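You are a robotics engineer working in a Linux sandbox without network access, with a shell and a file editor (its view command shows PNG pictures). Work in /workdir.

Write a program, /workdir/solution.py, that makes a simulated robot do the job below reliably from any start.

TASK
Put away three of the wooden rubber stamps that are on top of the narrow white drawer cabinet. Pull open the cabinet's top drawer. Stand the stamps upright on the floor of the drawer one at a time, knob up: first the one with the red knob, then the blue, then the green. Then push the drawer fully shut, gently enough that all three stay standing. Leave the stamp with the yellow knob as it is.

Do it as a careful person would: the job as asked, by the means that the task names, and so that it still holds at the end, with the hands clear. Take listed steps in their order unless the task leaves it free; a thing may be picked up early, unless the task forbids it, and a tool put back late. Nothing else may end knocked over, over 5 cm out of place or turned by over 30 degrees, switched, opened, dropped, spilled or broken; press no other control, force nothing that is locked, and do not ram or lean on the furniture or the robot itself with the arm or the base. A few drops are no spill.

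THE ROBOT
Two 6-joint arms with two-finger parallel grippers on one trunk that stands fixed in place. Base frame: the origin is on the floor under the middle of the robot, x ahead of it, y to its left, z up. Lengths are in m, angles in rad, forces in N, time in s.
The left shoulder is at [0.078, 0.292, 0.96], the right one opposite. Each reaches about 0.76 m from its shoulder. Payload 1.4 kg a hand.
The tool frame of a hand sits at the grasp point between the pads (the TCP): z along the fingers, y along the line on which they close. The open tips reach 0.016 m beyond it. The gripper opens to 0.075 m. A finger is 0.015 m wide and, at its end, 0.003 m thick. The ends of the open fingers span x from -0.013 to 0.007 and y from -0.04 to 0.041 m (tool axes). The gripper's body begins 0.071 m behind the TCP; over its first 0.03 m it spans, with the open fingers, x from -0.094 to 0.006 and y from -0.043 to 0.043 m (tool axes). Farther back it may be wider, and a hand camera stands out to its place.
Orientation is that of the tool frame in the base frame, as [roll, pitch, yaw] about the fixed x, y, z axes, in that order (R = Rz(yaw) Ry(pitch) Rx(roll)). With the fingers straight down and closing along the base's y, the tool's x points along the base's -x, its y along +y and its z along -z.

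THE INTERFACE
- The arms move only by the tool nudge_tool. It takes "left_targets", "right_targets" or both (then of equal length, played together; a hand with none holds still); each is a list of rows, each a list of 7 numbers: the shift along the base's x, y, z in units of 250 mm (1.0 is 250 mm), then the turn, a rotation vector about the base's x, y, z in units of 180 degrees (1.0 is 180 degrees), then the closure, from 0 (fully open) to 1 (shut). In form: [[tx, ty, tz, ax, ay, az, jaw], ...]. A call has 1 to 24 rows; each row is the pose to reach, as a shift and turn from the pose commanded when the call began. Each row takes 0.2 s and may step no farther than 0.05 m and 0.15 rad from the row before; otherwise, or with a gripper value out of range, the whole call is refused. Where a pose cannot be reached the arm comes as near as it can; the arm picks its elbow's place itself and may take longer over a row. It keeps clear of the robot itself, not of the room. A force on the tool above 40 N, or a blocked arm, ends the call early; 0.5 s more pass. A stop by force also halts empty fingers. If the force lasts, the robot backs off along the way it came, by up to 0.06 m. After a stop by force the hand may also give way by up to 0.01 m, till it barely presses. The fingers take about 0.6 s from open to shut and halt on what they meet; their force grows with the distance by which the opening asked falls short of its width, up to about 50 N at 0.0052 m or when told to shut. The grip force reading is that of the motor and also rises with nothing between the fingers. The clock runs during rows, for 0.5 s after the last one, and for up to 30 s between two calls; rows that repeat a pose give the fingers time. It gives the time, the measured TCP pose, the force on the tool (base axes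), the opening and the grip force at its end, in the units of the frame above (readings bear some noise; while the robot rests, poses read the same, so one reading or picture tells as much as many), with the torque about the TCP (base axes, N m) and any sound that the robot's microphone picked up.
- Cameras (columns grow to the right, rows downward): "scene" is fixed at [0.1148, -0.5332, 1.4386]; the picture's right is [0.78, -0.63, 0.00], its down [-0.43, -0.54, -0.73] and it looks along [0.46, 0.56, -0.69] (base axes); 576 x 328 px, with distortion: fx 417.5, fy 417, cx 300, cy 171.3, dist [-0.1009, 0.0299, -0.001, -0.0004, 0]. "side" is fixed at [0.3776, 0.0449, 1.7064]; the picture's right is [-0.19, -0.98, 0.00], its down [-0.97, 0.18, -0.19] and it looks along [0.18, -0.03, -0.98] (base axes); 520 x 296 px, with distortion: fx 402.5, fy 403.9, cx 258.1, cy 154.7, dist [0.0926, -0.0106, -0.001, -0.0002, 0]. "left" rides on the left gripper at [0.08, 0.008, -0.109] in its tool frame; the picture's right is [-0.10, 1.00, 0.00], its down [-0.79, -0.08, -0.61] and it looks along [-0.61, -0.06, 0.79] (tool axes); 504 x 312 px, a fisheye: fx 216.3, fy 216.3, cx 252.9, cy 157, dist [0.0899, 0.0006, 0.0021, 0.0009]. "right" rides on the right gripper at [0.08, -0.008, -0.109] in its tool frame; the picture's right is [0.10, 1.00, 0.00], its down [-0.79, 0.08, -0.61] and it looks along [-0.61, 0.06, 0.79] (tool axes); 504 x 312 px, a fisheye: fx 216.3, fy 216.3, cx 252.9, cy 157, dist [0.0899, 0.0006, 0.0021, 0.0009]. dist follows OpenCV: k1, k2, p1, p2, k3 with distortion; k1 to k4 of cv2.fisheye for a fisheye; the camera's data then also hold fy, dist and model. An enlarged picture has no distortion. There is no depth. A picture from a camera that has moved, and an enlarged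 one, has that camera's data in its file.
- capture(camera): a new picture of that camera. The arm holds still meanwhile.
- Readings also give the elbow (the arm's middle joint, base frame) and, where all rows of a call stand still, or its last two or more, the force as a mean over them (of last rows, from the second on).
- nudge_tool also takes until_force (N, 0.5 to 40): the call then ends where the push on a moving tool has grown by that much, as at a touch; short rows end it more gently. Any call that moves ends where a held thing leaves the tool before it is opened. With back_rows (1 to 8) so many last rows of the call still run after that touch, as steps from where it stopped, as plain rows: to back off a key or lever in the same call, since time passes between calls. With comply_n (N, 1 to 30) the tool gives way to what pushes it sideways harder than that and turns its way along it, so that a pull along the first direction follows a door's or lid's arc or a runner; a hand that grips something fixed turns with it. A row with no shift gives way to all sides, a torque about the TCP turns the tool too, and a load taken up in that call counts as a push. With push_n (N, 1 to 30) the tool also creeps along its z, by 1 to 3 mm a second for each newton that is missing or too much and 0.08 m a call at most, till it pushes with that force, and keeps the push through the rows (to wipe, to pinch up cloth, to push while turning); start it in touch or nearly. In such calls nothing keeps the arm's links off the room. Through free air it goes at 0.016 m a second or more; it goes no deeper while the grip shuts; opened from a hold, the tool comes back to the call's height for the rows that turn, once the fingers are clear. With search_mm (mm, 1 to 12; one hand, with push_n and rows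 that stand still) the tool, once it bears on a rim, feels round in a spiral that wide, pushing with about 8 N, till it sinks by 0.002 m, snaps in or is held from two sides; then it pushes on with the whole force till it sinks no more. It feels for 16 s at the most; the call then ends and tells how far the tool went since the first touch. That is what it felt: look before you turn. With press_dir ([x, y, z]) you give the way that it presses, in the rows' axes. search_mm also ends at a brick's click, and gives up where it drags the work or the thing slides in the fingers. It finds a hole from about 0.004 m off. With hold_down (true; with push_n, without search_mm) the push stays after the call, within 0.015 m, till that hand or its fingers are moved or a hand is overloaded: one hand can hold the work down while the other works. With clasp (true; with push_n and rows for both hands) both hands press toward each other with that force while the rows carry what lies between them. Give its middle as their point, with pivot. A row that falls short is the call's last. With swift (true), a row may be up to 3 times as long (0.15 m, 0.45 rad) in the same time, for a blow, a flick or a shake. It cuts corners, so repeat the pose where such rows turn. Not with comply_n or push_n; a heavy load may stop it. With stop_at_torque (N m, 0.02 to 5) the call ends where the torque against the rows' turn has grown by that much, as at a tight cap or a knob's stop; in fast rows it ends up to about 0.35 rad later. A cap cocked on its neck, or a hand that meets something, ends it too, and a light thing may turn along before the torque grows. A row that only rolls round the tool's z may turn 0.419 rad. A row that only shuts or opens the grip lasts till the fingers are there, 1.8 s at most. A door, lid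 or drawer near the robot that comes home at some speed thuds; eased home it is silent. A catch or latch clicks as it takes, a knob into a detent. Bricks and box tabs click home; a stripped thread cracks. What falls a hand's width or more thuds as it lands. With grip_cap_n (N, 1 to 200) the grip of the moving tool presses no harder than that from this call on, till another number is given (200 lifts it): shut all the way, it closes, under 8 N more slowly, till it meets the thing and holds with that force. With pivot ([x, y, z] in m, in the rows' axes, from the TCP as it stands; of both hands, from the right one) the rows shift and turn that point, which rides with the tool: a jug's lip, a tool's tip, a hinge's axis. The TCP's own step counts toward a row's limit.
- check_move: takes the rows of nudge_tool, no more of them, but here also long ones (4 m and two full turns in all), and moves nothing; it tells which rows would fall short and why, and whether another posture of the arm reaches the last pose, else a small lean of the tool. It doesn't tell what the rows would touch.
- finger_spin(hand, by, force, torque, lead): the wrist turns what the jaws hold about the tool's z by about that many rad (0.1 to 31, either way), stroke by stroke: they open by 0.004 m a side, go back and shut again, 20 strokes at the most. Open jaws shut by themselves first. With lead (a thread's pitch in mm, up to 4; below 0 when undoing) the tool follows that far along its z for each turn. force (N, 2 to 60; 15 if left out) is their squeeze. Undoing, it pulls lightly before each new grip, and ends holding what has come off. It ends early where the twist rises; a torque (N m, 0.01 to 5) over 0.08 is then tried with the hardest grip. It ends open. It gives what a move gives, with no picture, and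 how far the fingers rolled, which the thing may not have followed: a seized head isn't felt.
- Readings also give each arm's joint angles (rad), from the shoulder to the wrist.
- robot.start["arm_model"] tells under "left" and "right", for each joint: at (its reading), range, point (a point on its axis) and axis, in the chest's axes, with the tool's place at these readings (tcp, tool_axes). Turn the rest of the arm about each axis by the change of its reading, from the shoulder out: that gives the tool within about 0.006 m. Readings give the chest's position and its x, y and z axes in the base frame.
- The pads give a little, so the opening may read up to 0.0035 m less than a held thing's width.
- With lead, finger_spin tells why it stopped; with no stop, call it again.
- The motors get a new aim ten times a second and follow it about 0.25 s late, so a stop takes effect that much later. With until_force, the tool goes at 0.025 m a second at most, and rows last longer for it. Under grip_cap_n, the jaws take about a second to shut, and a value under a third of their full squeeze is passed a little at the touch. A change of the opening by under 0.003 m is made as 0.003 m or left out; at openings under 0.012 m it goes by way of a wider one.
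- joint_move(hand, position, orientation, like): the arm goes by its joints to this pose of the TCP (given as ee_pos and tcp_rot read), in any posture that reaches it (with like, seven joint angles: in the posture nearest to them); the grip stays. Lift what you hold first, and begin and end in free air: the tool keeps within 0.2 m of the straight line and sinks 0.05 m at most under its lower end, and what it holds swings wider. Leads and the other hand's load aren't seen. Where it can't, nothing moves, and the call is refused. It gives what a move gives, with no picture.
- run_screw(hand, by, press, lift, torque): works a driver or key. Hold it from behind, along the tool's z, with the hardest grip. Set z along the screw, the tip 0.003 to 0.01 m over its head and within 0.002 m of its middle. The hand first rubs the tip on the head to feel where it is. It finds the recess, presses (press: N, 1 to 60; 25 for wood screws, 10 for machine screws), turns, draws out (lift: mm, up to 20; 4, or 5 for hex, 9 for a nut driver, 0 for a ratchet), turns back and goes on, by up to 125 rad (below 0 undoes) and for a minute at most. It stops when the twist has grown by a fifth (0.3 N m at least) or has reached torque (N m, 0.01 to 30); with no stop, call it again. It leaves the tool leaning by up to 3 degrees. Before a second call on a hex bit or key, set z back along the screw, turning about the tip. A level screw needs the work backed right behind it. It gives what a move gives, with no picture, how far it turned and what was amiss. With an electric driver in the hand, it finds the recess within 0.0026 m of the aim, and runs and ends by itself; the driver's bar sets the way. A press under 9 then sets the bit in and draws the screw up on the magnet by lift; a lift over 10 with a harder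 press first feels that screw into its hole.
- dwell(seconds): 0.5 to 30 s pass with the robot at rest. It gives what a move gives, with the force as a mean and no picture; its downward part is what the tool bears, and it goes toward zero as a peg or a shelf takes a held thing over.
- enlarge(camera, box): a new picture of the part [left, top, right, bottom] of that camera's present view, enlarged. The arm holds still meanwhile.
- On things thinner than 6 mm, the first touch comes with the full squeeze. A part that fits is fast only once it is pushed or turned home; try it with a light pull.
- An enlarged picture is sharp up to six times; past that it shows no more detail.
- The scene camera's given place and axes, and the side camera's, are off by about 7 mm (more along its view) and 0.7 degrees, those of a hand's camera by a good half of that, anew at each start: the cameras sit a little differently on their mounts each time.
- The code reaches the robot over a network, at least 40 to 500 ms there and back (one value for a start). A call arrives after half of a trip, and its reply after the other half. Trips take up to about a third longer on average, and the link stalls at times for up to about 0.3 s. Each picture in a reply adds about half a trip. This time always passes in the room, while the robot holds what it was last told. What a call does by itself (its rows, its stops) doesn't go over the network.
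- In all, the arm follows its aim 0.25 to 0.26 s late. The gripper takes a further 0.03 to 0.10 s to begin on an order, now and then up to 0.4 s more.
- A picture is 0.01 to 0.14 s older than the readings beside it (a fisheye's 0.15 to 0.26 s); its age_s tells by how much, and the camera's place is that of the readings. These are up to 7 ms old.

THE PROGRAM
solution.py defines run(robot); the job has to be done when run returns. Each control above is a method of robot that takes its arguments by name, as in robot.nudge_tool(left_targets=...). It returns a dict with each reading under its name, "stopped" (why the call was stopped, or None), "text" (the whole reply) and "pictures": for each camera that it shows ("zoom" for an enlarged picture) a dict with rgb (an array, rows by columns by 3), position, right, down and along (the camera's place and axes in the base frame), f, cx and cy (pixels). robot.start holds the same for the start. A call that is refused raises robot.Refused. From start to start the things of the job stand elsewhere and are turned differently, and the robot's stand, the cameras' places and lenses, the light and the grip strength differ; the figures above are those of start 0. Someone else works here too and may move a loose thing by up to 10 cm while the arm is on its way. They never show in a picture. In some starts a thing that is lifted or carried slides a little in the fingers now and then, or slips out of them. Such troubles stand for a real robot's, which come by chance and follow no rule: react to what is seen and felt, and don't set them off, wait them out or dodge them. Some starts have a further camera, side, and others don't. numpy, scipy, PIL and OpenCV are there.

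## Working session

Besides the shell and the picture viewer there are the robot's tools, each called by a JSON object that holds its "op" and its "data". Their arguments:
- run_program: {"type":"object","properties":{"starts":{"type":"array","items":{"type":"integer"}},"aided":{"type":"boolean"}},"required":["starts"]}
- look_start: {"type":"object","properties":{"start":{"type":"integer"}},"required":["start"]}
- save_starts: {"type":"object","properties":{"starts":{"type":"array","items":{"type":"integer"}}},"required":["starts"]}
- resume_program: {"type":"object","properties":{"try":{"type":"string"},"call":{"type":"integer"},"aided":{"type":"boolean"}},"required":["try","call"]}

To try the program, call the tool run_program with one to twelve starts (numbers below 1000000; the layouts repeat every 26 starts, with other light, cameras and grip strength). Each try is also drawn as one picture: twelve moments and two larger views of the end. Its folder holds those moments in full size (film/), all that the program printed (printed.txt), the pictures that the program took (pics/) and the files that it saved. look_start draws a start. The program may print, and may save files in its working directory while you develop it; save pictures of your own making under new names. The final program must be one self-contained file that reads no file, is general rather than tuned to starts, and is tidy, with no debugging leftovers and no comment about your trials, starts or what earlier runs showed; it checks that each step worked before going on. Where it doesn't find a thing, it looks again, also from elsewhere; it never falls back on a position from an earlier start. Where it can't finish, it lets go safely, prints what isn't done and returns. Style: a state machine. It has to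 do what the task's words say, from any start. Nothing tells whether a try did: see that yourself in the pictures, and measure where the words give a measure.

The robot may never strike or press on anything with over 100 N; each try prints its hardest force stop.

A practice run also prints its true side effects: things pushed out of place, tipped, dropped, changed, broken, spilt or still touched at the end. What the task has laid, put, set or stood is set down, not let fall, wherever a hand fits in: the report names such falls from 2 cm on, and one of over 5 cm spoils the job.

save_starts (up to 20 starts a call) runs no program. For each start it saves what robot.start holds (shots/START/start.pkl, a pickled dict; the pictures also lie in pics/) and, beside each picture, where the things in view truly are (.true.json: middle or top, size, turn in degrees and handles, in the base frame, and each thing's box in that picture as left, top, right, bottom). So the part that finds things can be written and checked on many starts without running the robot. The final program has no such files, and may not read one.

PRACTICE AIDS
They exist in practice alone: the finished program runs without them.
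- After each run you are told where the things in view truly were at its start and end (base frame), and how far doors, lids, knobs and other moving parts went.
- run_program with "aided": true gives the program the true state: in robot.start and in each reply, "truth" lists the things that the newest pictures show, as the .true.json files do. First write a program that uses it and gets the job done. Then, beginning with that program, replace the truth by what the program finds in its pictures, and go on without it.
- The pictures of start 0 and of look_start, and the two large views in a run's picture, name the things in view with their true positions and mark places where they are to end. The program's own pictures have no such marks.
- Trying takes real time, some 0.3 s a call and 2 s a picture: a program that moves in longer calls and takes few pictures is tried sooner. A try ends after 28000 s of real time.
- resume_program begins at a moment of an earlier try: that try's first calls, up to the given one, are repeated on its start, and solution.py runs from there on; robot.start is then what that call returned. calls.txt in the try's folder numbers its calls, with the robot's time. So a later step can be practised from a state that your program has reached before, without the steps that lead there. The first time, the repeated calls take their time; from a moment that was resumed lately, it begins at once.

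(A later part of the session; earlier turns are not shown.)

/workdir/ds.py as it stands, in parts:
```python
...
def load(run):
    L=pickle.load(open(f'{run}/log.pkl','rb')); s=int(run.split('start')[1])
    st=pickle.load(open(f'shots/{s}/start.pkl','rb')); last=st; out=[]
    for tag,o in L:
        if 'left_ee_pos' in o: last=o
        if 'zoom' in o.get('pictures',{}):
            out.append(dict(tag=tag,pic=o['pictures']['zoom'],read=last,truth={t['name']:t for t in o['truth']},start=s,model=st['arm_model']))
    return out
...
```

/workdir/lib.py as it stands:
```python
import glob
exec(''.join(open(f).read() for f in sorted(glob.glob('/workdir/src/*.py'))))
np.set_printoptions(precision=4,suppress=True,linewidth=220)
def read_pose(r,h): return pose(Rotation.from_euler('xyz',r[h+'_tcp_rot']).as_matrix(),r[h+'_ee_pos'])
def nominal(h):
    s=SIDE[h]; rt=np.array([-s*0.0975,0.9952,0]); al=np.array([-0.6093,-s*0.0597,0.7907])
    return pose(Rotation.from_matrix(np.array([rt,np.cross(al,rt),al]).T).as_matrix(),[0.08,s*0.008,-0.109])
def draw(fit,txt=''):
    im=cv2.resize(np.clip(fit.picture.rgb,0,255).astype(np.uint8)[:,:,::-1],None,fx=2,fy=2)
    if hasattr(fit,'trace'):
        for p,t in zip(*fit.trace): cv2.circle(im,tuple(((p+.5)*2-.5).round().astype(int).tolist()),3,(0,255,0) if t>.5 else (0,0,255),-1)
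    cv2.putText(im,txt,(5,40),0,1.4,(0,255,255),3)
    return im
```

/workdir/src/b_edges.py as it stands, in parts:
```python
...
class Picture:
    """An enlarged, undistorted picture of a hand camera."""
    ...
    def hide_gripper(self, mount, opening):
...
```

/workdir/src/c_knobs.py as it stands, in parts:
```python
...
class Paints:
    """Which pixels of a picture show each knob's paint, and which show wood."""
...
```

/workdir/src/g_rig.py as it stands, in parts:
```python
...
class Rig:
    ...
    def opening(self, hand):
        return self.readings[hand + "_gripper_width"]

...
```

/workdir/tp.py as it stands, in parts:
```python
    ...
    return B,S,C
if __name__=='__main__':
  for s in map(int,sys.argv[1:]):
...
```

{"op": "run_program", "data": {"starts": [0,2,3,4,5,7,8,11]}}

```text
start 0: the program ran to its end; ended at 280 s after 145 calls; force stops 0; side effects: none; picture: runs/010_start0/film.png
truly, at the start (base frame, m): top drawer middle [0.765, -0.02, 0.537], slid to 0.0 (shut 0.0, open 0.315); thanks stamp middle [0.733, 0.088, 0.648], turned -155.0 degrees; for you stamp middle [0.681, -0.015, 0.648], turned 4.0 degrees; hello stamp middle [0.701, -0.087, 0.648], turned -146.0 degrees; green-backed scouring sponge middle [0.58, 0.225, 0.756]; wooden gift tag middle [0.46, 0.355, 0.741], turned -85.0 degrees; paint brush middle [0.63, 0.296, 0.745], turned 3.0 degrees; wooden gift tag middle [0.465, 0.45, 0.741], turned -96.0 degrees; wooden plaque middle [0.59, 0.385, 0.743], turned -86.0 degrees; paint pot lid middle [0.72, 0.235, 0.776], turned -90.0 degrees; paint pot middle [0.72, 0.235, 0.76], turned -90.0 degrees
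truly, at the end (base frame, m): top drawer middle [0.479, -0.02, 0.537], slid to 0.2861 (shut 0.0, open 0.315); thanks stamp middle [0.587, 0.034, 0.543], turned -137.0 degrees; top drawer inside top [0.552, -0.02, 0.516], turned -90.0 degrees; for you stamp middle [0.68, -0.015, 0.648], turned 0.0 degrees; hello stamp middle [0.701, -0.087, 0.648], turned -146.0 degrees; green-backed scouring sponge middle [0.58, 0.225, 0.756]; paint pot lid middle [0.72, 0.235, 0.776], turned -90.0 degrees; paint pot middle [0.72, 0.235, 0.76], turned -90.0 degrees; paint brush middle [0.63, 0.296, 0.745], turned 3.0 degrees; congrats stamp middle [0.873, -0.02, 0.648], turned -90.0 degrees; rinsing jar middle [0.82, 0.235, 0.782], turned -90.0 degrees; second drawer middle [0.765, -0.02, 0.441], slid to 0.0 (shut 0.0, open 0.315); wooden gift tag middle [0.46, 0.355, 0.741], turned -85.0 degrees; wooden plaque middle [0.59, 0.385, 0.743], turned -86.0 degrees; cup of clean water middle [0.887, 0.288, 0.77], turned -90.0 degrees; gold ink pad lid middle [0.79, 0.367, 0.755], turned to -0.0 degrees (shut 0.0, open 120.0)
truly, parts that move: top drawer slides from 0 (shut) to 315 (open) mm: 0 at the start, 0 to 286.1 on the way, 286.1 at the end; second drawer slides from 0 (shut) to 315 (open) mm: 0 at the start, 0 to 0 on the way, 0 at the end; third drawer slides from 0 (shut) to 315 (open) mm: 0 at the start, 0 to 0 on the way, 0 at the end; fourth drawer slides from 0 (shut) to 315 (open) mm: 0 at the start, 0 to 0 on the way, 0 at the end; gold ink pad lid turns from 0 (shut) to 120 (open) degrees: -0 at the start, -0 to -0 on the way, -0 at the end
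Stopped: 'approach' keeps failing.

start 2: the program ran to its end; ended at 57 s after 35 calls; force stops 0; side effects: none; picture: runs/010_start2/film.png
truly, at the start (base frame, m): top drawer middle [0.665, 0.03, 0.537], slid to 0.0 (shut 0.0, open 0.315); thanks stamp middle [0.581, 0.091, 0.648], turned -142.0 degrees; for you stamp middle [0.569, -0.009, 0.648], turned 28.0 degrees; hello stamp middle [0.609, -0.077, 0.648], turned 85.0 degrees; green-backed scouring sponge middle [0.48, 0.275, 0.756]; wooden gift tag middle [0.36, 0.405, 0.741], turned -85.0 degrees; paint brush middle [0.53, 0.346, 0.745], turned 3.0 degrees; paint pot lid middle [0.62, 0.285, 0.776], turned -90.0 degrees; paint pot middle [0.62, 0.285, 0.76], turned -90.0 degrees; wooden plaque middle [0.49, 0.435, 0.743], turned -86.0 degrees; wooden gift tag middle [0.365, 0.5, 0.741], turned -96.0 degrees; rinsing jar middle [0.72, 0.285, 0.782], turned -90.0 degrees; congrats stamp middle [0.695, 0.03, 0.648], turned -90.0 degrees; gold ink pad lid middle [0.69, 0.417, 0.755], turned to -0.0 degrees (shut 0.0, open 120.0); gold ink pad middle [0.694, 0.417, 0.746], turned -90.0 degrees
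truly, at the end (base frame, m): top drawer middle [0.665, 0.03, 0.537], slid to 0.0 (shut 0.0, open 0.315); thanks stamp middle [0.581, 0.091, 0.648], turned -142.0 degrees; for you stamp middle [0.569, -0.009, 0.648], turned 28.0 degrees; hello stamp middle [0.609, -0.077, 0.648], turned 85.0 degrees; wooden gift tag middle [0.36, 0.405, 0.741], turned -85.0 degrees; green-backed scouring sponge middle [0.48, 0.275, 0.756]; wooden gift tag middle [0.365, 0.5, 0.741], turned -96.0 degrees; wooden plaque middle [0.49, 0.435, 0.743], turned -86.0 degrees; second drawer middle [0.665, 0.03, 0.441], slid to 0.0 (shut 0.0, open 0.315); paint brush middle [0.53, 0.346, 0.745], turned 3.0 degrees; congrats stamp middle [0.695, 0.03, 0.648], turned -90.0 degrees; third drawer middle [0.665, 0.03, 0.345], slid to 0.0 (shut 0.0, open 0.315); paint pot lid middle [0.62, 0.285, 0.776], turned -90.0 degrees; eraser middle [0.5, 0.56, 0.745], turned -22.0 degrees; paint pot middle [0.62, 0.285, 0.76], turned -90.0 degrees; paper folding stick middle [0.385, 0.625, 0.743], turned -4.0 degrees
truly, parts that move: top drawer slides from 0 (shut) to 315 (open) mm: 0 at the start, 0 to 3.8 on the way, 0 at the end; gold ink pad lid turns from 0 (shut) to 120 (open) degrees: -0 at the start, -0 to -0 on the way, -0 at the end; second drawer slides from 0 (shut) to 315 (open) mm: 0 at the start, 0 to 0 on the way, 0 at the end; third drawer slides from 0 (shut) to 315 (open) mm: 0 at the start, 0 to 0 on the way, 0 at the end; fourth drawer slides from 0 (shut) to 315 (open) mm: 0 at the start, 0 to 0 on the way, 0 at the end
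Stopped: row 1 steps farther than a row can; nothing moved.

start 3: the program ran to its end; ended at 165 s after 82 calls; force stops 0; side effects: none; picture: runs/010_start3/film.png
truly, at the start (base frame, m): top drawer middle [0.715, 0.03, 0.537], slid to 0.0 (shut 0.0, open 0.315); thanks stamp middle [0.665, 0.15, 0.648], turned 24.0 degrees; for you stamp middle [0.652, -0.01, 0.648], turned -135.0 degrees; hello stamp middle [0.652, -0.089, 0.648], turned -34.0 degrees; green-backed scouring sponge middle [0.53, 0.275, 0.756]; wooden gift tag middle [0.41, 0.405, 0.741], turned -85.0 degrees; paint brush middle [0.58, 0.346, 0.745], turned 3.0 degrees; paint pot lid middle [0.67, 0.285, 0.776], turned -90.0 degrees; wooden plaque middle [0.54, 0.435, 0.743], turned -86.0 degrees; wooden gift tag middle [0.415, 0.5, 0.741], turned -96.0 degrees; paint pot middle [0.67, 0.285, 0.76], turned -90.0 degrees
truly, at the end (base frame, m): top drawer middle [0.438, 0.03, 0.537], slid to 0.2767 (shut 0.0, open 0.315); thanks stamp middle [0.555, 0.087, 0.543], turned 41.0 degrees; top drawer inside top [0.511, 0.03, 0.516], turned -90.0 degrees; for you stamp middle [0.514, 0.031, 0.543], turned -150.0 degrees; hello stamp middle [0.652, -0.089, 0.648], turned -34.0 degrees; wooden gift tag middle [0.41, 0.405, 0.741], turned -85.0 degrees; green-backed scouring sponge middle [0.53, 0.275, 0.756]; wooden gift tag middle [0.415, 0.5, 0.741], turned -96.0 degrees; congrats stamp middle [0.755, 0.03, 0.648], turned -90.0 degrees; wooden plaque middle [0.54, 0.435, 0.743], turned -86.0 degrees; paint brush middle [0.58, 0.346, 0.745], turned 3.0 degrees; second drawer middle [0.715, 0.03, 0.441], slid to 0.0 (shut 0.0, open 0.315); paint pot middle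 [0.67, 0.285, 0.76], turned -90.0 degrees; paint pot lid middle [0.67, 0.285, 0.776], turned -90.0 degrees; paper folding stick middle [0.435, 0.625, 0.743], turned -4.0 degrees; eraser middle [0.55, 0.56, 0.745], turned -22.0 degrees
truly, parts that move: top drawer slides from 0 (shut) to 315 (open) mm: 0 at the start, 0 to 276.7 on the way, 276.7 at the end; second drawer slides from 0 (shut) to 315 (open) mm: 0 at the start, 0 to 0 on the way, 0 at the end; third drawer slides from 0 (shut) to 315 (open) mm: 0 at the start, 0 to 0 on the way, 0 at the end; fourth drawer slides from 0 (shut) to 315 (open) mm: 0 at the start, 0 to 0 on the way, 0 at the end; gold ink pad lid turns from 0 (shut) to 120 (open) degrees: -0 at the start, -0 to -0 on the way, -0 at the end
Stopped: -0.0013333333333334085 is not a number from 0 to 1.

start 4: the program ran to its end; ended at 209 s after 119 calls; force stops 0; side effects: none; picture: runs/010_start4/film.png
truly, at the start (base frame, m): top drawer middle [0.715, 0.03, 0.537], slid to 0.0 (shut 0.0, open 0.315); thanks stamp middle [0.656, 0.137, 0.648], turned 17.0 degrees; for you stamp middle [0.637, 0.048, 0.648], turned -126.0 degrees; hello stamp middle [0.633, -0.09, 0.648], turned -163.0 degrees; green-backed scouring sponge middle [0.53, 0.275, 0.756]; wooden gift tag middle [0.41, 0.405, 0.741], turned -85.0 degrees; paint brush middle [0.58, 0.346, 0.745], turned 3.0 degrees; wooden plaque middle [0.54, 0.435, 0.743], turned -86.0 degrees; paint pot lid middle [0.67, 0.285, 0.776], turned -90.0 degrees; paint pot middle [0.67, 0.285, 0.76], turned -90.0 degrees; wooden gift tag middle [0.415, 0.5, 0.741], turned -96.0 degrees; rinsing jar middle [0.77, 0.285, 0.782], turned -90.0 degrees; eraser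 middle [0.55, 0.56, 0.745], turned -22.0 degrees
truly, at the end (base frame, m): top drawer middle [0.715, 0.03, 0.537], slid to 0.0001 (shut 0.0, open 0.315); thanks stamp middle [0.845, 0.086, 0.543], turned 49.0 degrees; for you stamp middle [0.806, 0.027, 0.543], turned -111.0 degrees; hello stamp middle [0.847, -0.027, 0.543], turned 167.0 degrees; wooden gift tag middle [0.41, 0.405, 0.741], turned -85.0 degrees; wooden gift tag middle [0.415, 0.5, 0.741], turned -96.0 degrees; green-backed scouring sponge middle [0.53, 0.275, 0.756]; wooden plaque middle [0.54, 0.435, 0.743], turned -86.0 degrees; paint brush middle [0.58, 0.346, 0.745], turned 3.0 degrees; paper folding stick middle [0.435, 0.625, 0.743], turned -4.0 degrees; eraser middle [0.55, 0.56, 0.745], turned -22.0 degrees; paint pot lid middle [0.67, 0.285, 0.776], turned -90.0 degrees; paint pot middle [0.67, 0.285, 0.76], turned -90.0 degrees; glue stick cap middle [0.555, 0.635, 0.816], turned -90.0 degrees; glue stick middle [0.555, 0.635, 0.778], turned -90.0 degrees
truly, parts that move: top drawer slides from 0 (shut) to 315 (open) mm: 0 at the start, 0 to 292 on the way, 0.1 at the end; second drawer slides from 0 (shut) to 315 (open) mm: 0 at the start, 0 to 0 on the way, 0 at the end; third drawer slides from 0 (shut) to 315 (open) mm: 0 at the start, 0 to 0 on the way, 0 at the end; fourth drawer slides from 0 (shut) to 315 (open) mm: 0 at the start, 0 to 0 on the way, 0 at the end; gold ink pad lid turns from 0 (shut) to 120 (open) degrees: -0 at the start, -0 to -0 on the way, -0 at the end
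The red, blue and green stamps stand in the top drawer, and it is shut.

start 5: the program ran to its end; ended at 229 s after 126 calls; force stops 0; side effects: none; picture: runs/010_start5/film.png
truly, at the start (base frame, m): top drawer middle [0.665, 0.03, 0.537], slid to 0.0 (shut 0.0, open 0.315); thanks stamp middle [0.574, 0.141, 0.648], turned 92.0 degrees; for you stamp middle [0.619, 0.088, 0.648], turned 108.0 degrees; hello stamp middle [0.585, -0.017, 0.648], turned 28.0 degrees; green-backed scouring sponge middle [0.48, 0.275, 0.756]; wooden gift tag middle [0.36, 0.405, 0.741], turned -85.0 degrees; paint brush middle [0.53, 0.346, 0.745], turned 3.0 degrees; paint pot lid middle [0.62, 0.285, 0.776], turned -90.0 degrees; paint pot middle [0.62, 0.285, 0.76], turned -90.0 degrees; wooden plaque middle [0.49, 0.435, 0.743], turned -86.0 degrees; wooden gift tag middle [0.365, 0.5, 0.741], turned -96.0 degrees; rinsing jar middle [0.72, 0.285, 0.782], turned -90.0 degrees; gold ink pad lid middle [0.69, 0.417, 0.755], turned to -0.0 degrees (shut 0.0, open 120.0)
truly, at the end (base frame, m): top drawer middle [0.665, 0.03, 0.537], slid to 0.0 (shut 0.0, open 0.315); thanks stamp middle [0.76, 0.09, 0.543], turned 115.0 degrees; for you stamp middle [0.724, 0.031, 0.543], turned 99.0 degrees; hello stamp middle [0.76, -0.029, 0.543], turned -10.0 degrees; wooden gift tag middle [0.36, 0.405, 0.741], turned -85.0 degrees; green-backed scouring sponge middle [0.48, 0.275, 0.756]; wooden gift tag middle [0.365, 0.5, 0.741], turned -96.0 degrees; wooden plaque middle [0.49, 0.435, 0.743], turned -86.0 degrees; paint brush middle [0.53, 0.346, 0.745], turned 3.0 degrees; paint pot lid middle [0.62, 0.285, 0.776], turned -90.0 degrees; paint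 pot middle [0.62, 0.285, 0.76], turned -90.0 degrees; eraser middle [0.5, 0.56, 0.745], turned -22.0 degrees; paper folding stick middle [0.385, 0.625, 0.743], turned -4.0 degrees; glue stick cap middle [0.505, 0.635, 0.816], turned -90.0 degrees; glue stick middle [0.505, 0.635, 0.778], turned -90.0 degrees; gold ink pad lid middle [0.69, 0.417, 0.755], turned to -0.0 degrees (shut 0.0, open 120.0)
truly, parts that move: top drawer slides from 0 (shut) to 315 (open) mm: 0 at the start, 0 to 262.7 on the way, 0 at the end; gold ink pad lid turns from 0 (shut) to 120 (open) degrees: -0 at the start, -0 to -0 on the way, -0 at the end; second drawer slides from 0 (shut) to 315 (open) mm: 0 at the start, 0 to 0 on the way, 0 at the end; third drawer slides from 0 (shut) to 315 (open) mm: 0 at the start, 0 to 0 on the way, 0 at the end; fourth drawer slides from 0 (shut) to 315 (open) mm: 0 at the start, 0 to 0 on the way, 0 at the end
The red, blue and green stamps stand in the top drawer, and it is shut.

start 7: the program ran to its end; ended at 253 s after 121 calls; force stops 0; side effects: none; picture: runs/010_start7/film.png
truly, at the start (base frame, m): top drawer middle [0.715, 0.08, 0.537], slid to 0.0 (shut 0.0, open 0.315); thanks stamp middle [0.685, 0.112, 0.648], turned 6.0 degrees; for you stamp middle [0.621, 0.049, 0.648], turned 13.0 degrees; hello stamp middle [0.638, -0.038, 0.648], turned 58.0 degrees; green-backed scouring sponge middle [0.53, 0.325, 0.756]; wooden gift tag middle [0.41, 0.455, 0.741], turned -85.0 degrees; paint brush middle [0.58, 0.396, 0.745], turned 3.0 degrees; wooden plaque middle [0.54, 0.485, 0.743], turned -86.0 degrees; paint pot lid middle [0.67, 0.335, 0.776], turned -90.0 degrees; wooden gift tag middle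 [0.415, 0.55, 0.741], turned -96.0 degrees; paint pot middle [0.67, 0.335, 0.76], turned -90.0 degrees
truly, at the end (base frame, m): top drawer middle [0.715, 0.08, 0.537], slid to 0.0 (shut 0.0, open 0.315); thanks stamp middle [0.829, 0.14, 0.543], turned 44.0 degrees; for you stamp middle [0.793, 0.078, 0.543], turned 21.0 degrees; hello stamp middle [0.761, 0.025, 0.543], turned 43.0 degrees; wooden gift tag middle [0.41, 0.455, 0.741], turned -85.0 degrees; green-backed scouring sponge middle [0.53, 0.325, 0.756]; wooden gift tag middle [0.415, 0.55, 0.741], turned -96.0 degrees; wooden plaque middle [0.54, 0.485, 0.743], turned -86.0 degrees; paint brush middle [0.58, 0.396, 0.745], turned 3.0 degrees; paint pot lid middle [0.67, 0.335, 0.776], turned -90.0 degrees; paint pot middle [0.67, 0.335, 0.76], turned -90.0 degrees; eraser middle [0.55, 0.61, 0.745], turned -22.0 degrees; paper folding stick middle [0.435, 0.675, 0.743], turned -4.0 degrees; glue stick cap middle [0.555, 0.685, 0.816], turned -90.0 degrees
truly, parts that move: top drawer slides from 0 (shut) to 315 (open) mm: 0 at the start, 0 to 277.7 on the way, 0 at the end; second drawer slides from 0 (shut) to 315 (open) mm: 0 at the start, 0 to 0 on the way, 0 at the end; third drawer slides from 0 (shut) to 315 (open) mm: 0 at the start, 0 to 0 on the way, 0 at the end; fourth drawer slides from 0 (shut) to 315 (open) mm: 0 at the start, 0 to 0 on the way, 0 at the end; gold ink pad lid turns from 0 (shut) to 120 (open) degrees: -0 at the start, -0 to -0 on the way, -0 at the end
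The red, blue and green stamps stand in the top drawer, and it is shut.

start 8: the program ran to its end; ended at 306 s after 182 calls; force stops 0; side effects: none; picture: runs/010_start8/film.png
truly, at the start (base frame, m): top drawer middle [0.715, 0.08, 0.537], slid to 0.0 (shut 0.0, open 0.315); thanks stamp middle [0.665, 0.193, 0.648], turned 175.0 degrees; for you stamp middle [0.617, 0.136, 0.648], turned 58.0 degrees; hello stamp middle [0.638, 0.002, 0.648], turned -101.0 degrees; green-backed scouring sponge middle [0.53, 0.325, 0.756]; wooden gift tag middle [0.41, 0.455, 0.741], turned -85.0 degrees; paint brush middle [0.58, 0.396, 0.745], turned 3.0 degrees; wooden plaque middle [0.54, 0.485, 0.743], turned -86.0 degrees; paint pot lid middle [0.67, 0.335, 0.776], turned -90.0 degrees; wooden gift tag middle [0.415, 0.55, 0.741], turned -96.0 degrees; paint pot middle [0.67, 0.335, 0.76], turned -90.0 degrees; eraser middle [0.55, 0.61, 0.745], turned -22.0 degrees; rinsing jar middle [0.77, 0.335, 0.782], turned -90.0 degrees; gold ink pad lid middle [0.74, 0.467, 0.755], turned to -0.0 degrees (shut 0.0, open 120.0); gold ink pad middle [0.744, 0.467, 0.746], turned -90.0 degrees; paper folding stick middle [0.435, 0.675, 0.743], turned -4.0 degrees
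truly, at the end (base frame, m): top drawer middle [0.715, 0.08, 0.537], slid to 0.0 (shut 0.0, open 0.315); thanks stamp middle [0.801, 0.139, 0.543], turned -170.0 degrees; for you stamp middle [0.772, 0.076, 0.543], turned 43.0 degrees; hello stamp middle [0.802, 0.028, 0.543], turned -123.0 degrees; wooden gift tag middle [0.41, 0.455, 0.741], turned -85.0 degrees; green-backed scouring sponge middle [0.53, 0.325, 0.756]; wooden gift tag middle [0.415, 0.55, 0.741], turned -96.0 degrees; wooden plaque middle [0.54, 0.485, 0.743], turned -86.0 degrees; paint brush middle [0.58, 0.396, 0.745], turned 3.0 degrees; paint pot lid middle [0.67, 0.335, 0.776], turned -90.0 degrees; paint pot middle [0.67, 0.335, 0.76], turned -90.0 degrees; eraser middle [0.55, 0.61, 0.745], turned -22.0 degrees; paper folding stick middle [0.435, 0.675, 0.743], turned -4.0 degrees; glue stick cap middle [0.555, 0.685, 0.816], turned -90.0 degrees
truly, parts that move: top drawer slides from 0 (shut) to 315 (open) mm: 0 at the start, 0 to 253.2 on the way, 0 at the end; gold ink pad lid turns from 0 (shut) to 120 (open) degrees: -0 at the start, -0 to -0 on the way, -0 at the end; second drawer slides from 0 (shut) to 315 (open) mm: 0 at the start, 0 to 0 on the way, 0 at the end; third drawer slides from 0 (shut) to 315 (open) mm: 0 at the start, 0 to 0 on the way, 0 at the end; fourth drawer slides from 0 (shut) to 315 (open) mm: 0 at the start, 0 to 0 on the way, 0 at the end; fifth drawer slides from 0 (shut) to 315 (open) mm: 0 at the start, 0 to 0 on the way, 0 at the end
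The red, blue and green stamps stand in the top drawer, and it is shut.

start 11: the program ran to its end; ended at 202 s after 119 calls; force stops 0; side effects: none; picture: runs/010_start11/film.png
truly, at the start (base frame, m): top drawer middle [0.715, 0.03, 0.537], slid to 0.0 (shut 0.0, open 0.315); thanks stamp middle [0.696, 0.106, 0.648], turned -126.0 degrees; for you stamp middle [0.661, 0.037, 0.648], turned 53.0 degrees; hello stamp middle [0.691, -0.034, 0.648], turned -45.0 degrees; green-backed scouring sponge middle [0.53, 0.275, 0.756]; wooden gift tag middle [0.41, 0.405, 0.741], turned -85.0 degrees; paint brush middle [0.58, 0.346, 0.745], turned 3.0 degrees; wooden plaque middle [0.54, 0.435, 0.743], turned -86.0 degrees; paint pot lid middle [0.67, 0.285, 0.776], turned -90.0 degrees; paint pot middle [0.67, 0.285, 0.76], turned -90.0 degrees; wooden gift tag middle [0.415, 0.5, 0.741], turned -96.0 degrees; rinsing jar middle [0.77, 0.285, 0.782], turned -90.0 degrees; eraser middle [0.55, 0.56, 0.745], turned -22.0 degrees; gold ink pad lid middle [0.74, 0.417, 0.755], turned to -0.0 degrees (shut 0.0, open 120.0); gold ink pad middle [0.744, 0.417, 0.746], turned -90.0 degrees; paper folding stick middle [0.435, 0.625, 0.743], turned -4.0 degrees
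truly, at the end (base frame, m): top drawer middle [0.715, 0.03, 0.537], slid to 0.0 (shut 0.0, open 0.315); thanks stamp middle [0.84, 0.089, 0.543], turned -95.0 degrees; for you stamp middle [0.805, 0.029, 0.543], turned 68.0 degrees; hello stamp middle [0.776, -0.027, 0.543], turned -104.0 degrees; wooden gift tag middle [0.41, 0.405, 0.741], turned -85.0 degrees; wooden gift tag middle [0.415, 0.5, 0.741], turned -96.0 degrees; green-backed scouring sponge middle [0.53, 0.275, 0.756]; wooden plaque middle [0.54, 0.435, 0.743], turned -86.0 degrees; paint brush middle [0.58, 0.346, 0.745], turned 3.0 degrees; paper folding stick middle [0.435, 0.625, 0.743], turned -4.0 degrees; eraser middle [0.55, 0.56, 0.745], turned -22.0 degrees; paint pot lid middle [0.67, 0.285, 0.776], turned -90.0 degrees; paint pot middle [0.67, 0.285, 0.76], turned -90.0 degrees; glue stick cap middle [0.555, 0.635, 0.816], turned -90.0 degrees; glue stick middle [0.555, 0.635, 0.778], turned -90.0 degrees
truly, parts that move: top drawer slides from 0 (shut) to 315 (open) mm: 0 at the start, 0 to 290.4 on the way, 0 at the end; gold ink pad lid turns from 0 (shut) to 120 (open) degrees: -0 at the start, -0 to -0 on the way, -0 at the end; second drawer slides from 0 (shut) to 315 (open) mm: 0 at the start, 0 to 0 on the way, 0 at the end; third drawer slides from 0 (shut) to 315 (open) mm: 0 at the start, 0 to 0 on the way, 0 at the end; fourth drawer slides from 0 (shut) to 315 (open) mm: 0 at the start, 0 to 0 on the way, 0 at the end
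The red, blue and green stamps stand in the top drawer, and it is shut.
```

```bash
cd /workdir/runs; cut -c1-170 010_start2/log.txt | tail -32; echo; grep -n "==\|near\|seen" 010_start0/log.txt | cut -c1-200 | tail -50
```

```text
== take_handle red right
   8 t19.2 r n2 d[0.0 0.0 0.0] at[-33.9 -22.5 191.6] F[-5.5, -3.1, 0.6] w0.0342   
   9 t22.8 r n14 d[-25.5 10.8 -191.8] at[-55.2 -8.5 2.1] F[0.6, 0.0, 2.5] w0.0342   
   10 LOOK r ok=True sup0.76 n277 ch[4.8 0.5 1.0 0.0] [-0.2  0.   0.1] slide0.000
   11 t24.9 r n3 d[2.3 4.3 -42.1] at[-50.8 -3.8 -41.0] F[-3.2, -2.9, 1.5] w0.0342   
   12 LOOK r ok=True sup0.73 n258 ch[0.7 0.3 -0.4 0.0] [-0. -0.  0.] slide0.000
   13 t27.2 r n4 d[9.6 4.0 -26.6] at[-42.5 1.1 -67.0] F[-6.1, -5.0, 6.4] w0.0342   
   14 t29.0 r n2 d[0.0 0.0 0.0] at[-41.2 2.1 -66.8] F[-3.4, -2.6, 3.3] w0.0121 {'grip_cap_n': 45}  
== pull_drawer red right
   15 t30.4 r n3 d[-10.2 -0.2 0.0] at[-42.9 4.3 -66.6] F[4.2, 4.4, 0.4] w0.0119   
   16 t31.8 r n3 d[-10.1 -0.1 -0.1] at[-44.3 4.9 -66.3] F[8.2, 5.0, -3.1] w0.0119   
   17 t33.1 r n3 d[-10.1 -0.1 -0.2] at[-45.6 4.9 -66.1] F[11.7, 5.4, -6.5] w0.0121   
   18 t34.6 r n3 d[-10.1 -0.1 -0.1] at[-47.3 5.2 -66.1] F[18.6, 8.4, -12.3] w0.0121   
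   19 t36.0 r n3 d[-10.1 -0.0 -0.1] at[-48.9 5.6 -66.1] F[15.3, 2.5, -9.9] w0.0121   
   20 t37.4 r n3 d[-10.1 -0.1 -0.0] at[-51.2 6.1 -65.9] F[19.0, 5.5, -12.6] w0.0121   
== let_go_of_bar red right
   21 t38.8 r n2 d[0.0 0.0 0.0] at[-102.0 1.0 -72.9] F[1.4, 1.3, -1.3] w0.034   
   22 t40.4 r n4 d[-9.8 -5.2 48.8] at[-116.3 -10.6 -30.6] F[4.4, 2.9, -4.4] w0.034   
== take_handle red right
   23 t41.8 r n3 d[47.6 1.2 30.2] at[-71.9 -6.0 -1.5] F[2.9, 4.3, -3.1] w0.034   
   24 LOOK r ok=True sup0.79 n269 ch[-0.8 1.6 -1.0 0.0] [-0.   0.1  0.3] slide0.010
   25 t43.9 r n3 d[14.8 0.9 -36.5] at[-55.6 -0.5 -27.2] F[-2.8, -2.5, 4.4] w0.034   
   26 t44.9 r n1 d[-2.8 -3.5 -12.1] at[-57.0 -2.9 -38.2] F[-3.9, -2.6, 2.4] w0.034   
   27 LOOK r ok=True sup0.69 n259 ch[0.7 1.1 0.7 0.0] [ 0.  -0.   0.1] slide0.010
   28 t47.2 r n4 d[5.9 2.2 -30.5] at[-50.4 1.3 -67.9] F[-4.9, -3.4, 4.3] w0.034   
   29 t48.9 r n2 d[0.0 0.0 0.0] at[-44.4 1.8 -64.9] F[-1.3, -0.9, 2.6] w0.0117 {'grip_cap_n': 45}  
== pull_drawer red right
   30 t50.4 r n3 d[-10.1 -0.1 0.0] at[-46.0 3.9 -64.5] F[5.8, 4.6, 0.1] w0.0115   
   31 t51.7 r n3 d[-10.1 -0.1 -0.1] at[-47.2 4.7 -64.3] F[8.9, 6.3, -3.8] w0.0115   
   32 t53.1 r n3 d[-10.0 -0.1 -0.1] at[-49.1 4.4 -64.1] F[11.2, 4.5, -4.1] w0.0119   
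   33 t54.5 r n3 d[-10.1 -0.1 -0.1] at[-50.7 4.4 -64.4] F[11.4, 2.0, -5.1] w0.0119   
   34 t56.7 r n15 d[-205.3 -1.0 0.9] at[-158.2 -8.5 -82.9] F[-0.5, 0.4, 0.0] w0.0 {'grip_cap_n': 14} STOP stopped in row 5 (right hand): the held thing left the tool; the

33:== approach red left
37:   near [88.4 108.0 45.4] ax[-0.    0.01  1.  ] m0.94 s2.4 exp [86.6 107.8 45.3]
42:   near [92.6 107.2 46.6] ax[-0.01  0.01  1.  ] m0.92 s1.9 exp [86.6 107.8 45.3]
43:== grasp red left
51:== carry red left
54:== set_down red left
58:== back_off red left
61:== locate red left
66:   seen b:[38.8 2.8 45.1] ax[0. 0. 1.] m0.95 s4.8 g:[57.1 -69.5 45.3] ax[0. 0. 1.] m0.93 s5.5 r:[-58.8 54.3 -58.3] ax[0.01 0.   1.  ] m0.88 s2.0
67:== locate blue left
73:   seen b:[34.9 5.2 45.4] ax[ 0. -0.  1.] m0.96 s2.2 g:[54.9 -67.3 45.4] ax[-0.  0.  1.] m0.96 s2.3 y:[225.6 -0.1 45.3] ax[ 0. -0.  1.] m0.87 s4.1
74:== approach blue right
79:   seen b:[34.7 4.6 45.2] ax[-0.01 -0.    1.  ] m0.95 s2.2 g:[54.7 -68.0 45.3] ax[-0. -0.  1.] m0.96 s2.6 y:[224.5 -0.5 45.4] ax[ 0. -0.  1.] m0.86 s4.0
80:== approach blue left
84:   near [37.0 2.5 44.7] ax[-0.01 -0.01  1.  ] m0.92 s2.4 exp [34.7 4.6 45.2]
88:   near None exp [34.7 4.6 45.2]
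90:== locate blue left
95:   seen b:[35.4 4.1 45.0] ax[-0.01  0.    1.  ] m0.94 s2.4 g:[54.5 -68.0 45.3] ax[-0.  0.  1.] m0.96 s2.8 y:[225.9 -0.6 45.4] ax[ 0. -0.  1.] m0.87 s4.4
96:== approach blue left
100:   near [36.9 2.2 44.3] ax[-0.01 -0.    1.  ] m0.94 s2.3 exp [35.4 4.1 45.0]
104:   near None exp [35.4 4.1 45.0]
106:== locate blue left
111:   seen b:[34.9 5.2 45.4] ax[-0. -0.  1.] m0.96 s2.3 g:[54.9 -67.4 45.3] ax[-0.  0.  1.] m0.97 s2.4 r:[-60.7 54.6 -58.2] ax[-0.    0.01  1.  ] m0.97 s1.8 y:[225.3 -0.1 45.4] ax[ 0.   -0.01  1.  ] 
112:== approach blue right
118:   seen b:[34.8 4.6 45.2] ax[-0. -0.  1.] m0.96 s2.2 g:[54.9 -68.0 45.3] ax[-0.  0.  1.] m0.96 s2.7 y:[225.6 -0.6 45.4] ax[ 0. -0.  1.] m0.87 s4.1
119:== approach blue left
123:   near [37.2 2.2 44.7] ax[-0.01 -0.01  1.  ] m0.91 s2.4 exp [34.8 4.6 45.2]
127:   near None exp [34.8 4.6 45.2]
129:== locate blue left
134:   seen b:[34.8 4.6 45.2] ax[-0. -0.  1.] m0.95 s2.3 g:[54.6 -67.8 45.3] ax[0. 0. 1.] m0.96 s2.7 y:[225.0 -0.4 45.4] ax[ 0. -0.  1.] m0.86 s4.2
135:== approach blue left
139:   near [37.4 2.8 44.6] ax[-0. -0.  1.] m0.94 s2.4 exp [34.8 4.6 45.2]
143:   near None exp [34.8 4.6 45.2]
145:== locate blue left
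150:   seen b:[33.6 4.3 45.1] ax[-0.  0.  1.] m0.95 s2.3 g:[54.6 -68.0 45.3] ax[-0. -0.  1.] m0.96 s2.7 y:[225.5 -0.6 45.4] ax[ 0. -0.  1.] m0.86 s4.3
151:== approach blue left
155:   near [35.9 3.3 44.6] ax[-0.01 -0.    1.  ] m0.94 s2.3 exp [33.6 4.3 45.1]
162:   near None exp [33.6 4.3 45.1]
164:== locate blue left
169:   seen b:[33.8 4.2 45.1] ax[-0.01  0.    1.  ] m0.95 s2.2 g:[54.7 -67.9 45.3] ax[-0. -0.  1.] m0.97 s2.7 y:[225.2 -0.6 45.3] ax[-0.   -0.01  1.  ] m0.87 s4.2
170:== approach blue left
174:   near [36.4 2.6 44.6] ax[-0.01 -0.    1.  ] m0.92 s2.4 exp [33.8 4.2 45.1]
178:   near None exp [33.8 4.2 45.1]
180:== locate blue left
185:   seen b:[34.0 4.5 45.2] ax[-0.  0.  1.] m0.95 s2.2 g:[54.9 -67.9 45.3] ax[-0.  0.  1.] m0.96 s2.7 y:[225.6 -0.6 45.4] ax[ 0. -0.  1.] m0.87 s4.1
186:== approach blue left
190:   near [36.1 3.2 44.6] ax[-0.01 -0.    1.  ] m0.94 s2.3 exp [34.0 4.5 45.2]
194:   near None exp [34.0 4.5 45.2]
196:== locate blue left
201:   seen b:[33.9 4.3 45.1] ax[-0.  0.  1.] m0.95 s2.3 g:[54.7 -67.9 45.3] ax[-0.  0.  1.] m0.96 s2.7 y:[225.7 -0.4 45.4] ax[0. 0. 1.] m0.87 s4.3
```

```bash
cd /workdir/runs; grep "==\|near\|seen" 010_start8/log.txt | cut -c1-200; grep "LOOK" 010_*/log.txt | grep False | cut -c1-150
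```

```text
== find_cabinet red None
== find_stamps red right
   seen b:[20.9 56.8 45.4] ax[0. 0. 1.] m0.96 s2.2 g:[41.6 -78.7 45.3] ax[-0. -0.  1.] m0.98 s2.1 r:[69.1 114.1 45.6] ax[0. 0. 1.] m0.95 s2.8 y:[140.7 -0.0 45.3] ax[ 0.   -0.01  1.  ] m0.91 s3.1
== take_handle red right
== pull_drawer red right
== let_go_of_bar red right
== locate red right
   seen b:[20.2 55.5 45.3] ax[-0.   -0.01  1.  ] m0.94 s1.9 g:[41.2 -78.6 45.3] ax[-0. -0.  1.] m0.97 s2.6 r:[67.9 112.9 45.5] ax[0. 0. 1.] m0.98 s2.1
== approach red left
   near [68.1 113.2 45.7] ax[0. 0. 1.] m0.94 s2.4 exp [67.9 112.9 45.5]
   near [70.7 113.5 44.7] ax[-0.    0.02  1.  ] m0.94 s2.2 exp [67.9 112.9 45.5]
== grasp red left
== carry red left
== set_down red left
== back_off red left
== locate red left
   seen b:[21.4 55.4 45.1] ax[0.   0.01 1.  ] m0.94 s3.9 r:[-49.5 58.9 -58.3] ax[-0.   -0.01  1.  ] m0.92 s1.9
== locate blue left
   seen b:[20.2 55.8 45.1] ax[-0.01  0.    1.  ] m0.93 s2.0 g:[41.0 -78.8 45.3] ax[-0. -0.  1.] m0.98 s2.6 r:[-49.5 58.8 -58.3] ax[ 0.   -0.01  1.  ] m0.91 s1.7 y:[140.8 -1.1 45.2] ax[-0.  0.  1.] m0.
== approach blue left
   near [20.7 55.4 44.3] ax[-0. -0.  1.] m0.96 s2.3 exp [20.2 55.8 45.1]
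   near None exp [20.2 55.8 45.1]
== locate blue left
   seen b:[20.0 55.5 45.2] ax[-0. -0.  1.] m0.94 s2.0 g:[40.6 -78.8 45.3] ax[-0.  0.  1.] m0.96 s2.6 r:[-49.5 58.8 -58.3] ax[-0.01 -0.01  1.  ] m0.92 s1.7 y:[141.3 -1.1 45.2] ax[-0.  0.  1.] m0.71 s3.
== approach blue left
   near [20.6 55.4 44.5] ax[-0.   -0.01  1.  ] m0.95 s2.3 exp [20.0 55.5 45.2]
   near None exp [20.0 55.5 45.2]
== locate blue left
   seen b:[20.0 55.6 45.2] ax[-0.   -0.01  1.  ] m0.94 s2.0 g:[40.6 -78.7 45.3] ax[-0.  0.  1.] m0.97 s2.6 r:[-49.3 58.9 -58.3] ax[ 0.   -0.01  1.  ] m0.91 s1.7
== approach blue left
   near [20.8 55.3 44.4] ax[ 0.   -0.01  1.  ] m0.95 s2.3 exp [20.0 55.6 45.2]
   near None exp [20.0 55.6 45.2]
== locate blue left
   seen b:[19.9 55.5 45.3] ax[-0.   -0.01  1.  ] m0.93 s2.0 g:[40.7 -78.8 45.3] ax[-0.  0.  1.] m0.97 s2.6 r:[-49.4 58.8 -58.3] ax[ 0.   -0.01  1.  ] m0.92 s1.7
== approach blue left
   near [20.7 55.3 44.3] ax[-0.   -0.01  1.  ] m0.95 s2.3 exp [19.9 55.5 45.3]
   near None exp [19.9 55.5 45.3]
== locate blue left
   seen b:[20.2 55.4 45.1] ax[-0.01 -0.    1.  ] m0.93 s2.0 g:[40.7 -78.8 45.3] ax[-0.  0.  1.] m0.97 s2.6 r:[-49.4 58.8 -58.3] ax[-0.   -0.01  1.  ] m0.92 s1.7
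== approach blue left
   near [20.6 55.4 44.4] ax[-0.01 -0.01  1.  ] m0.95 s2.3 exp [20.2 55.4 45.1]
   near None exp [20.2 55.4 45.1]
== locate blue left
   seen b:[19.9 55.5 45.2] ax[ 0. -0.  1.] m0.93 s2.0 g:[40.5 -78.7 45.3] ax[-0.  0.  1.] m0.96 s2.6 r:[-49.5 58.7 -58.3] ax[-0.   -0.01  1.  ] m0.92 s1.7
== approach blue left
   near [20.6 55.4 44.3] ax[ 0.   -0.01  1.  ] m0.95 s2.3 exp [19.9 55.5 45.2]
   near [22.6 55.2 44.2] ax[0. 0. 1.] m0.77 s2.6 exp [19.9 55.5 45.2]
== grasp blue left
== carry blue left
== set_down blue left
== back_off blue left
== locate blue left
   seen b:[-78.0 -4.1 -58.5] ax[-0.  0.  1.] m0.88 s2.0 g:[41.3 -78.9 45.2] ax[0. 0. 1.] m0.95 s5.1 r:[-49.1 59.1 -58.2] ax[0.01 0.   1.  ] m0.91 s2.1
== locate green left
   seen g:[41.1 -78.5 45.4] ax[-0. -0.  1.] m0.96 s2.1 y:[140.8 -0.4 45.4] ax[ 0. -0.  1.] m0.83 s2.8
== approach green left
   near [42.0 -78.2 45.4] ax[-0.   -0.01  1.  ] m0.93 s2.4 exp [41.1 -78.5 45.4]
   near [45.7 -79.7 45.2] ax[-0.01 -0.01  1.  ] m0.91 s2.1 exp [41.1 -78.5 45.4]
== grasp green left
== carry green left
== set_down green left
== back_off green left
== locate green left
   seen b:[-77.7 -2.9 -58.5] ax[0.   0.01 1.  ] m0.90 s1.6 g:[-48.3 -52.0 -58.5] ax[-0.  0.  1.] m0.89 s2.0 r:[-49.2 60.3 -58.1] ax[0.01 0.01 1.  ] m0.91 s1.9
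== take_handle None left
== push_drawer None right
== let_go_of_bar None right
== finish None right
```

```bash
cd /workdir; cat > show.py <<'E'
import sys,pickle
from lib import *
def pics(run): return {p['n']:p for k,p in pickle.load(open(f'/workdir/runs/{run}/log.pkl','rb')) if k=='pic'}
def picture(p):
    P=Picture(dict(rgb=p['rgb'],f=p['f'],cx=p['centre'][0],cy=p['centre'][1])); P.hide_gripper(p['mount'],p['read'][p['hand']+'_gripper_width']); return P
def tile(ims,cols=3,w=520):
    ims=[cv2.resize(i,(w,w*i.shape[0]//i.shape[1]),interpolation=cv2.INTER_AREA) for i in ims]
    while len(ims)%cols: ims.append(ims[0]*0)
    return np.vstack([np.hstack(ims[i:i+cols]) for i in range(0,len(ims),cols)])
if __name__=='__main__':
    ims=[]
    for a in sys.argv[1:]:
        run,ns=a.split(':'); ps=pics(run)
        for n in ns.split(','):
            p=ps[int(n)]; P=picture(p); im=p['rgb'][:,:,::-1].copy()
            im=cv2.resize(im,None,fx=2,fy=2)
            c=cv2.findContours(cv2.resize(P.hidden,None,fx=2,fy=2),cv2.RETR_LIST,cv2.CHAIN_APPROX_NONE)[0]; cv2.drawContours(im,c,-1,(255,0,255),1)
            if p.get('trace') is not None:
                for q,t in zip(*p['trace']): cv2.circle(im,tuple(((q+.5)*2-.5).round().astype(int).tolist()),2,(0,255,0) if t>.5 else (0,0,255),-1)
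            cv2.putText(im,f'{run}:{n}',(5,30),0,1,(0,255,255),2); ims.append(im)
    cv2.imwrite('v/s.png',tile(ims,min(3,len(ims))))
E
sed -n 80,89p runs/010_start0/log.txt | cut -c1-170; grep -B1 "near None" runs/010_start8/log.txt | head -3
```

```text
== approach blue left
   61 t125.6 l n2 d[0.0 0.0 0.0] at[-57.6 21.1 163.3] F[-1.8, 1.6, 0.3] w0.0457   
   62 t127.8 l n6 d[53.6 6.0 -74.6] at[-3.9 24.0 91.7] F[-1.7, 0.7, 2.7] w0.0457   
   63 LOOK l ok=True sup0.66 n224 ch[-2.1 -0.1 0.1 0.0] [ 0.1  0.1 -0.2] slide0.284
   near [37.0 2.5 44.7] ax[-0.01 -0.01  1.  ] m0.92 s2.4 exp [34.7 4.6 45.2]
   64 t130.5 l n4 d[24.1 -9.9 -31.5] at[18.0 13.4 58.7] F[-10.7, 4.2, 6.1] w0.0457   
   65 t132.0 l n3 d[14.2 -7.4 -17.4] at[32.7 5.7 42.7] F[-12.2, 6.7, 6.7] w0.0457   
   66 LOOK l ok=True sup0.63 n217 ch[0.2 0.9 0.0 -0.0] [ 0.1  0.2 -0.1] slide0.284
   near None exp [34.7 4.6 45.2]
   67 t134.5 l n4 d[-36.2 20.0 44.0] at[-8.3 28.6 69.0] F[8.7, -4.8, -5.3] w0.0457   
   61 LOOK l ok=True sup0.79 n294 ch[-1.5 0.5 0.2 0.0] [0.1 0.2 0. ] slide0.258
   near None exp [20.2 55.8 45.1]
--
```

```bash
cd /workdir; python3 show.py 010_start0:63,66 010_start8:61
```

```text
(no output)
```

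View /workdir/v/s.png

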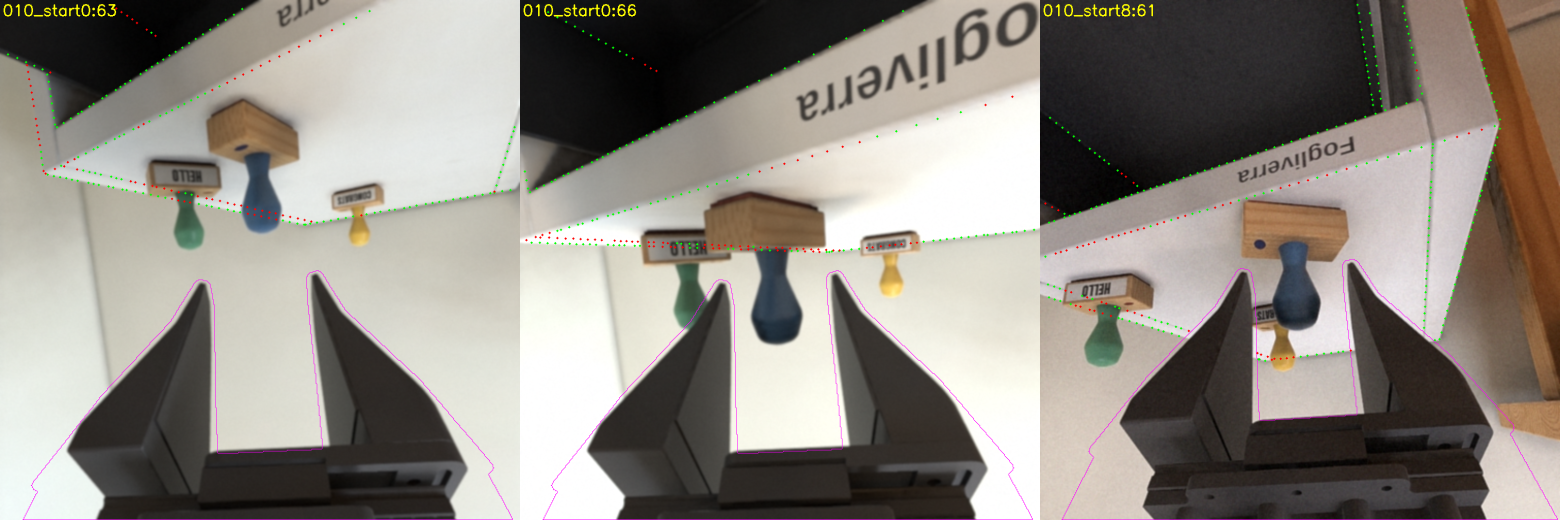

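```bash
cd /workdir; cat > t6.py <<'E'
from show import *
ims=[]
for run,n in (('010_start0',66),('010_start8',61)):
    p=pics(run)[n]; P=picture(p); pa=Paints(P,p['pose']@p['mount'])
    print(p['rgb'].shape)
    H=p['rgb'].shape[0]; s=H/520
    sm=cv2.GaussianBlur(P.rgb,(0,0),0.8)
    for y in range(255,350,10):
        print(y,[sm[int(y*s),int(x*s)].round().astype(int).tolist() for x in (235,242,250,258,266,274,282)])
    im=p['rgb'][:,:,::-1].copy(); c=cv2.findContours(pa.masks['blue'],cv2.RETR_LIST,cv2.CHAIN_APPROX_NONE)[0]; im=np.clip(255*(im/255)**0.5,0,255).astype(np.uint8); cv2.drawContours(im,c,-1,(0,0,255),1)
    ims.append(im[int(180*s):int(400*s),int(150*s):int(370*s)])
cv2.imwrite('v/s.png',tile(ims,2))
E
python3 t6.py
```

```text
(504, 504, 3)
255 [[188, 186, 177], [60, 70, 79], [46, 61, 73], [47, 53, 62], [60, 63, 67], [216, 212, 197], [216, 211, 196]]
265 [[222, 218, 204], [64, 76, 86], [48, 62, 76], [47, 54, 64], [87, 91, 93], [219, 216, 201], [218, 214, 199]]
275 [[225, 221, 207], [104, 111, 114], [50, 65, 79], [52, 60, 69], [109, 112, 112], [225, 222, 206], [224, 222, 208]]
285 [[228, 224, 210], [63, 73, 83], [45, 60, 75], [59, 70, 79], [63, 72, 80], [227, 225, 210], [231, 228, 214]]
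295 [[220, 217, 207], [56, 69, 82], [44, 60, 74], [58, 69, 79], [62, 72, 82], [118, 120, 119], [236, 233, 219]]
305 [[95, 100, 102], [55, 69, 83], [45, 60, 75], [57, 67, 79], [63, 73, 83], [56, 65, 74], [236, 233, 221]]
315 [[43, 55, 68], [55, 69, 83], [49, 63, 77], [57, 67, 79], [60, 69, 79], [51, 62, 74], [135, 136, 131]]
325 [[83, 88, 89], [31, 42, 53], [35, 50, 62], [34, 48, 61], [33, 45, 57], [32, 43, 52], [220, 218, 207]]
335 [[231, 229, 218], [26, 32, 38], [33, 47, 59], [31, 45, 56], [28, 40, 50], [35, 43, 49], [243, 239, 225]]
345 [[242, 239, 226], [240, 238, 225], [207, 207, 198], [181, 181, 174], [229, 228, 217], [244, 241, 227], [243, 241, 227]]
(504, 504, 3)
255 [[137, 102, 74], [63, 67, 76], [60, 77, 101], [65, 83, 108], [70, 74, 89], [127, 96, 69], [135, 102, 74]]
265 [[165, 154, 144], [136, 132, 132], [58, 72, 89], [61, 76, 94], [110, 108, 115], [182, 172, 168], [193, 183, 179]]
275 [[173, 161, 153], [99, 96, 98], [52, 64, 80], [61, 71, 88], [65, 68, 76], [186, 177, 173], [197, 187, 184]]
285 [[181, 169, 163], [52, 60, 72], [54, 64, 81], [59, 71, 89], [61, 66, 79], [144, 137, 138], [207, 196, 192]]
295 [[112, 111, 114], [47, 58, 72], [57, 71, 88], [59, 71, 88], [60, 67, 82], [47, 52, 61], [216, 206, 203]]
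305 [[35, 38, 45], [34, 45, 58], [45, 55, 68], [52, 60, 71], [50, 55, 66], [30, 35, 42], [224, 217, 216]]
315 [[72, 70, 70], [23, 29, 38], [40, 50, 59], [48, 55, 66], [43, 49, 58], [22, 29, 33], [232, 227, 230]]
325 [[132, 100, 60], [86, 75, 63], [55, 58, 65], [58, 60, 67], [71, 74, 81], [194, 191, 192], [235, 232, 234]]
335 [[223, 211, 201], [145, 109, 54], [238, 230, 230], [237, 233, 233], [234, 229, 230], [236, 232, 233], [237, 232, 234]]
345 [[146, 120, 87], [129, 96, 49], [153, 126, 95], [237, 231, 233], [236, 232, 232], [235, 231, 233], [236, 229, 231]]
```

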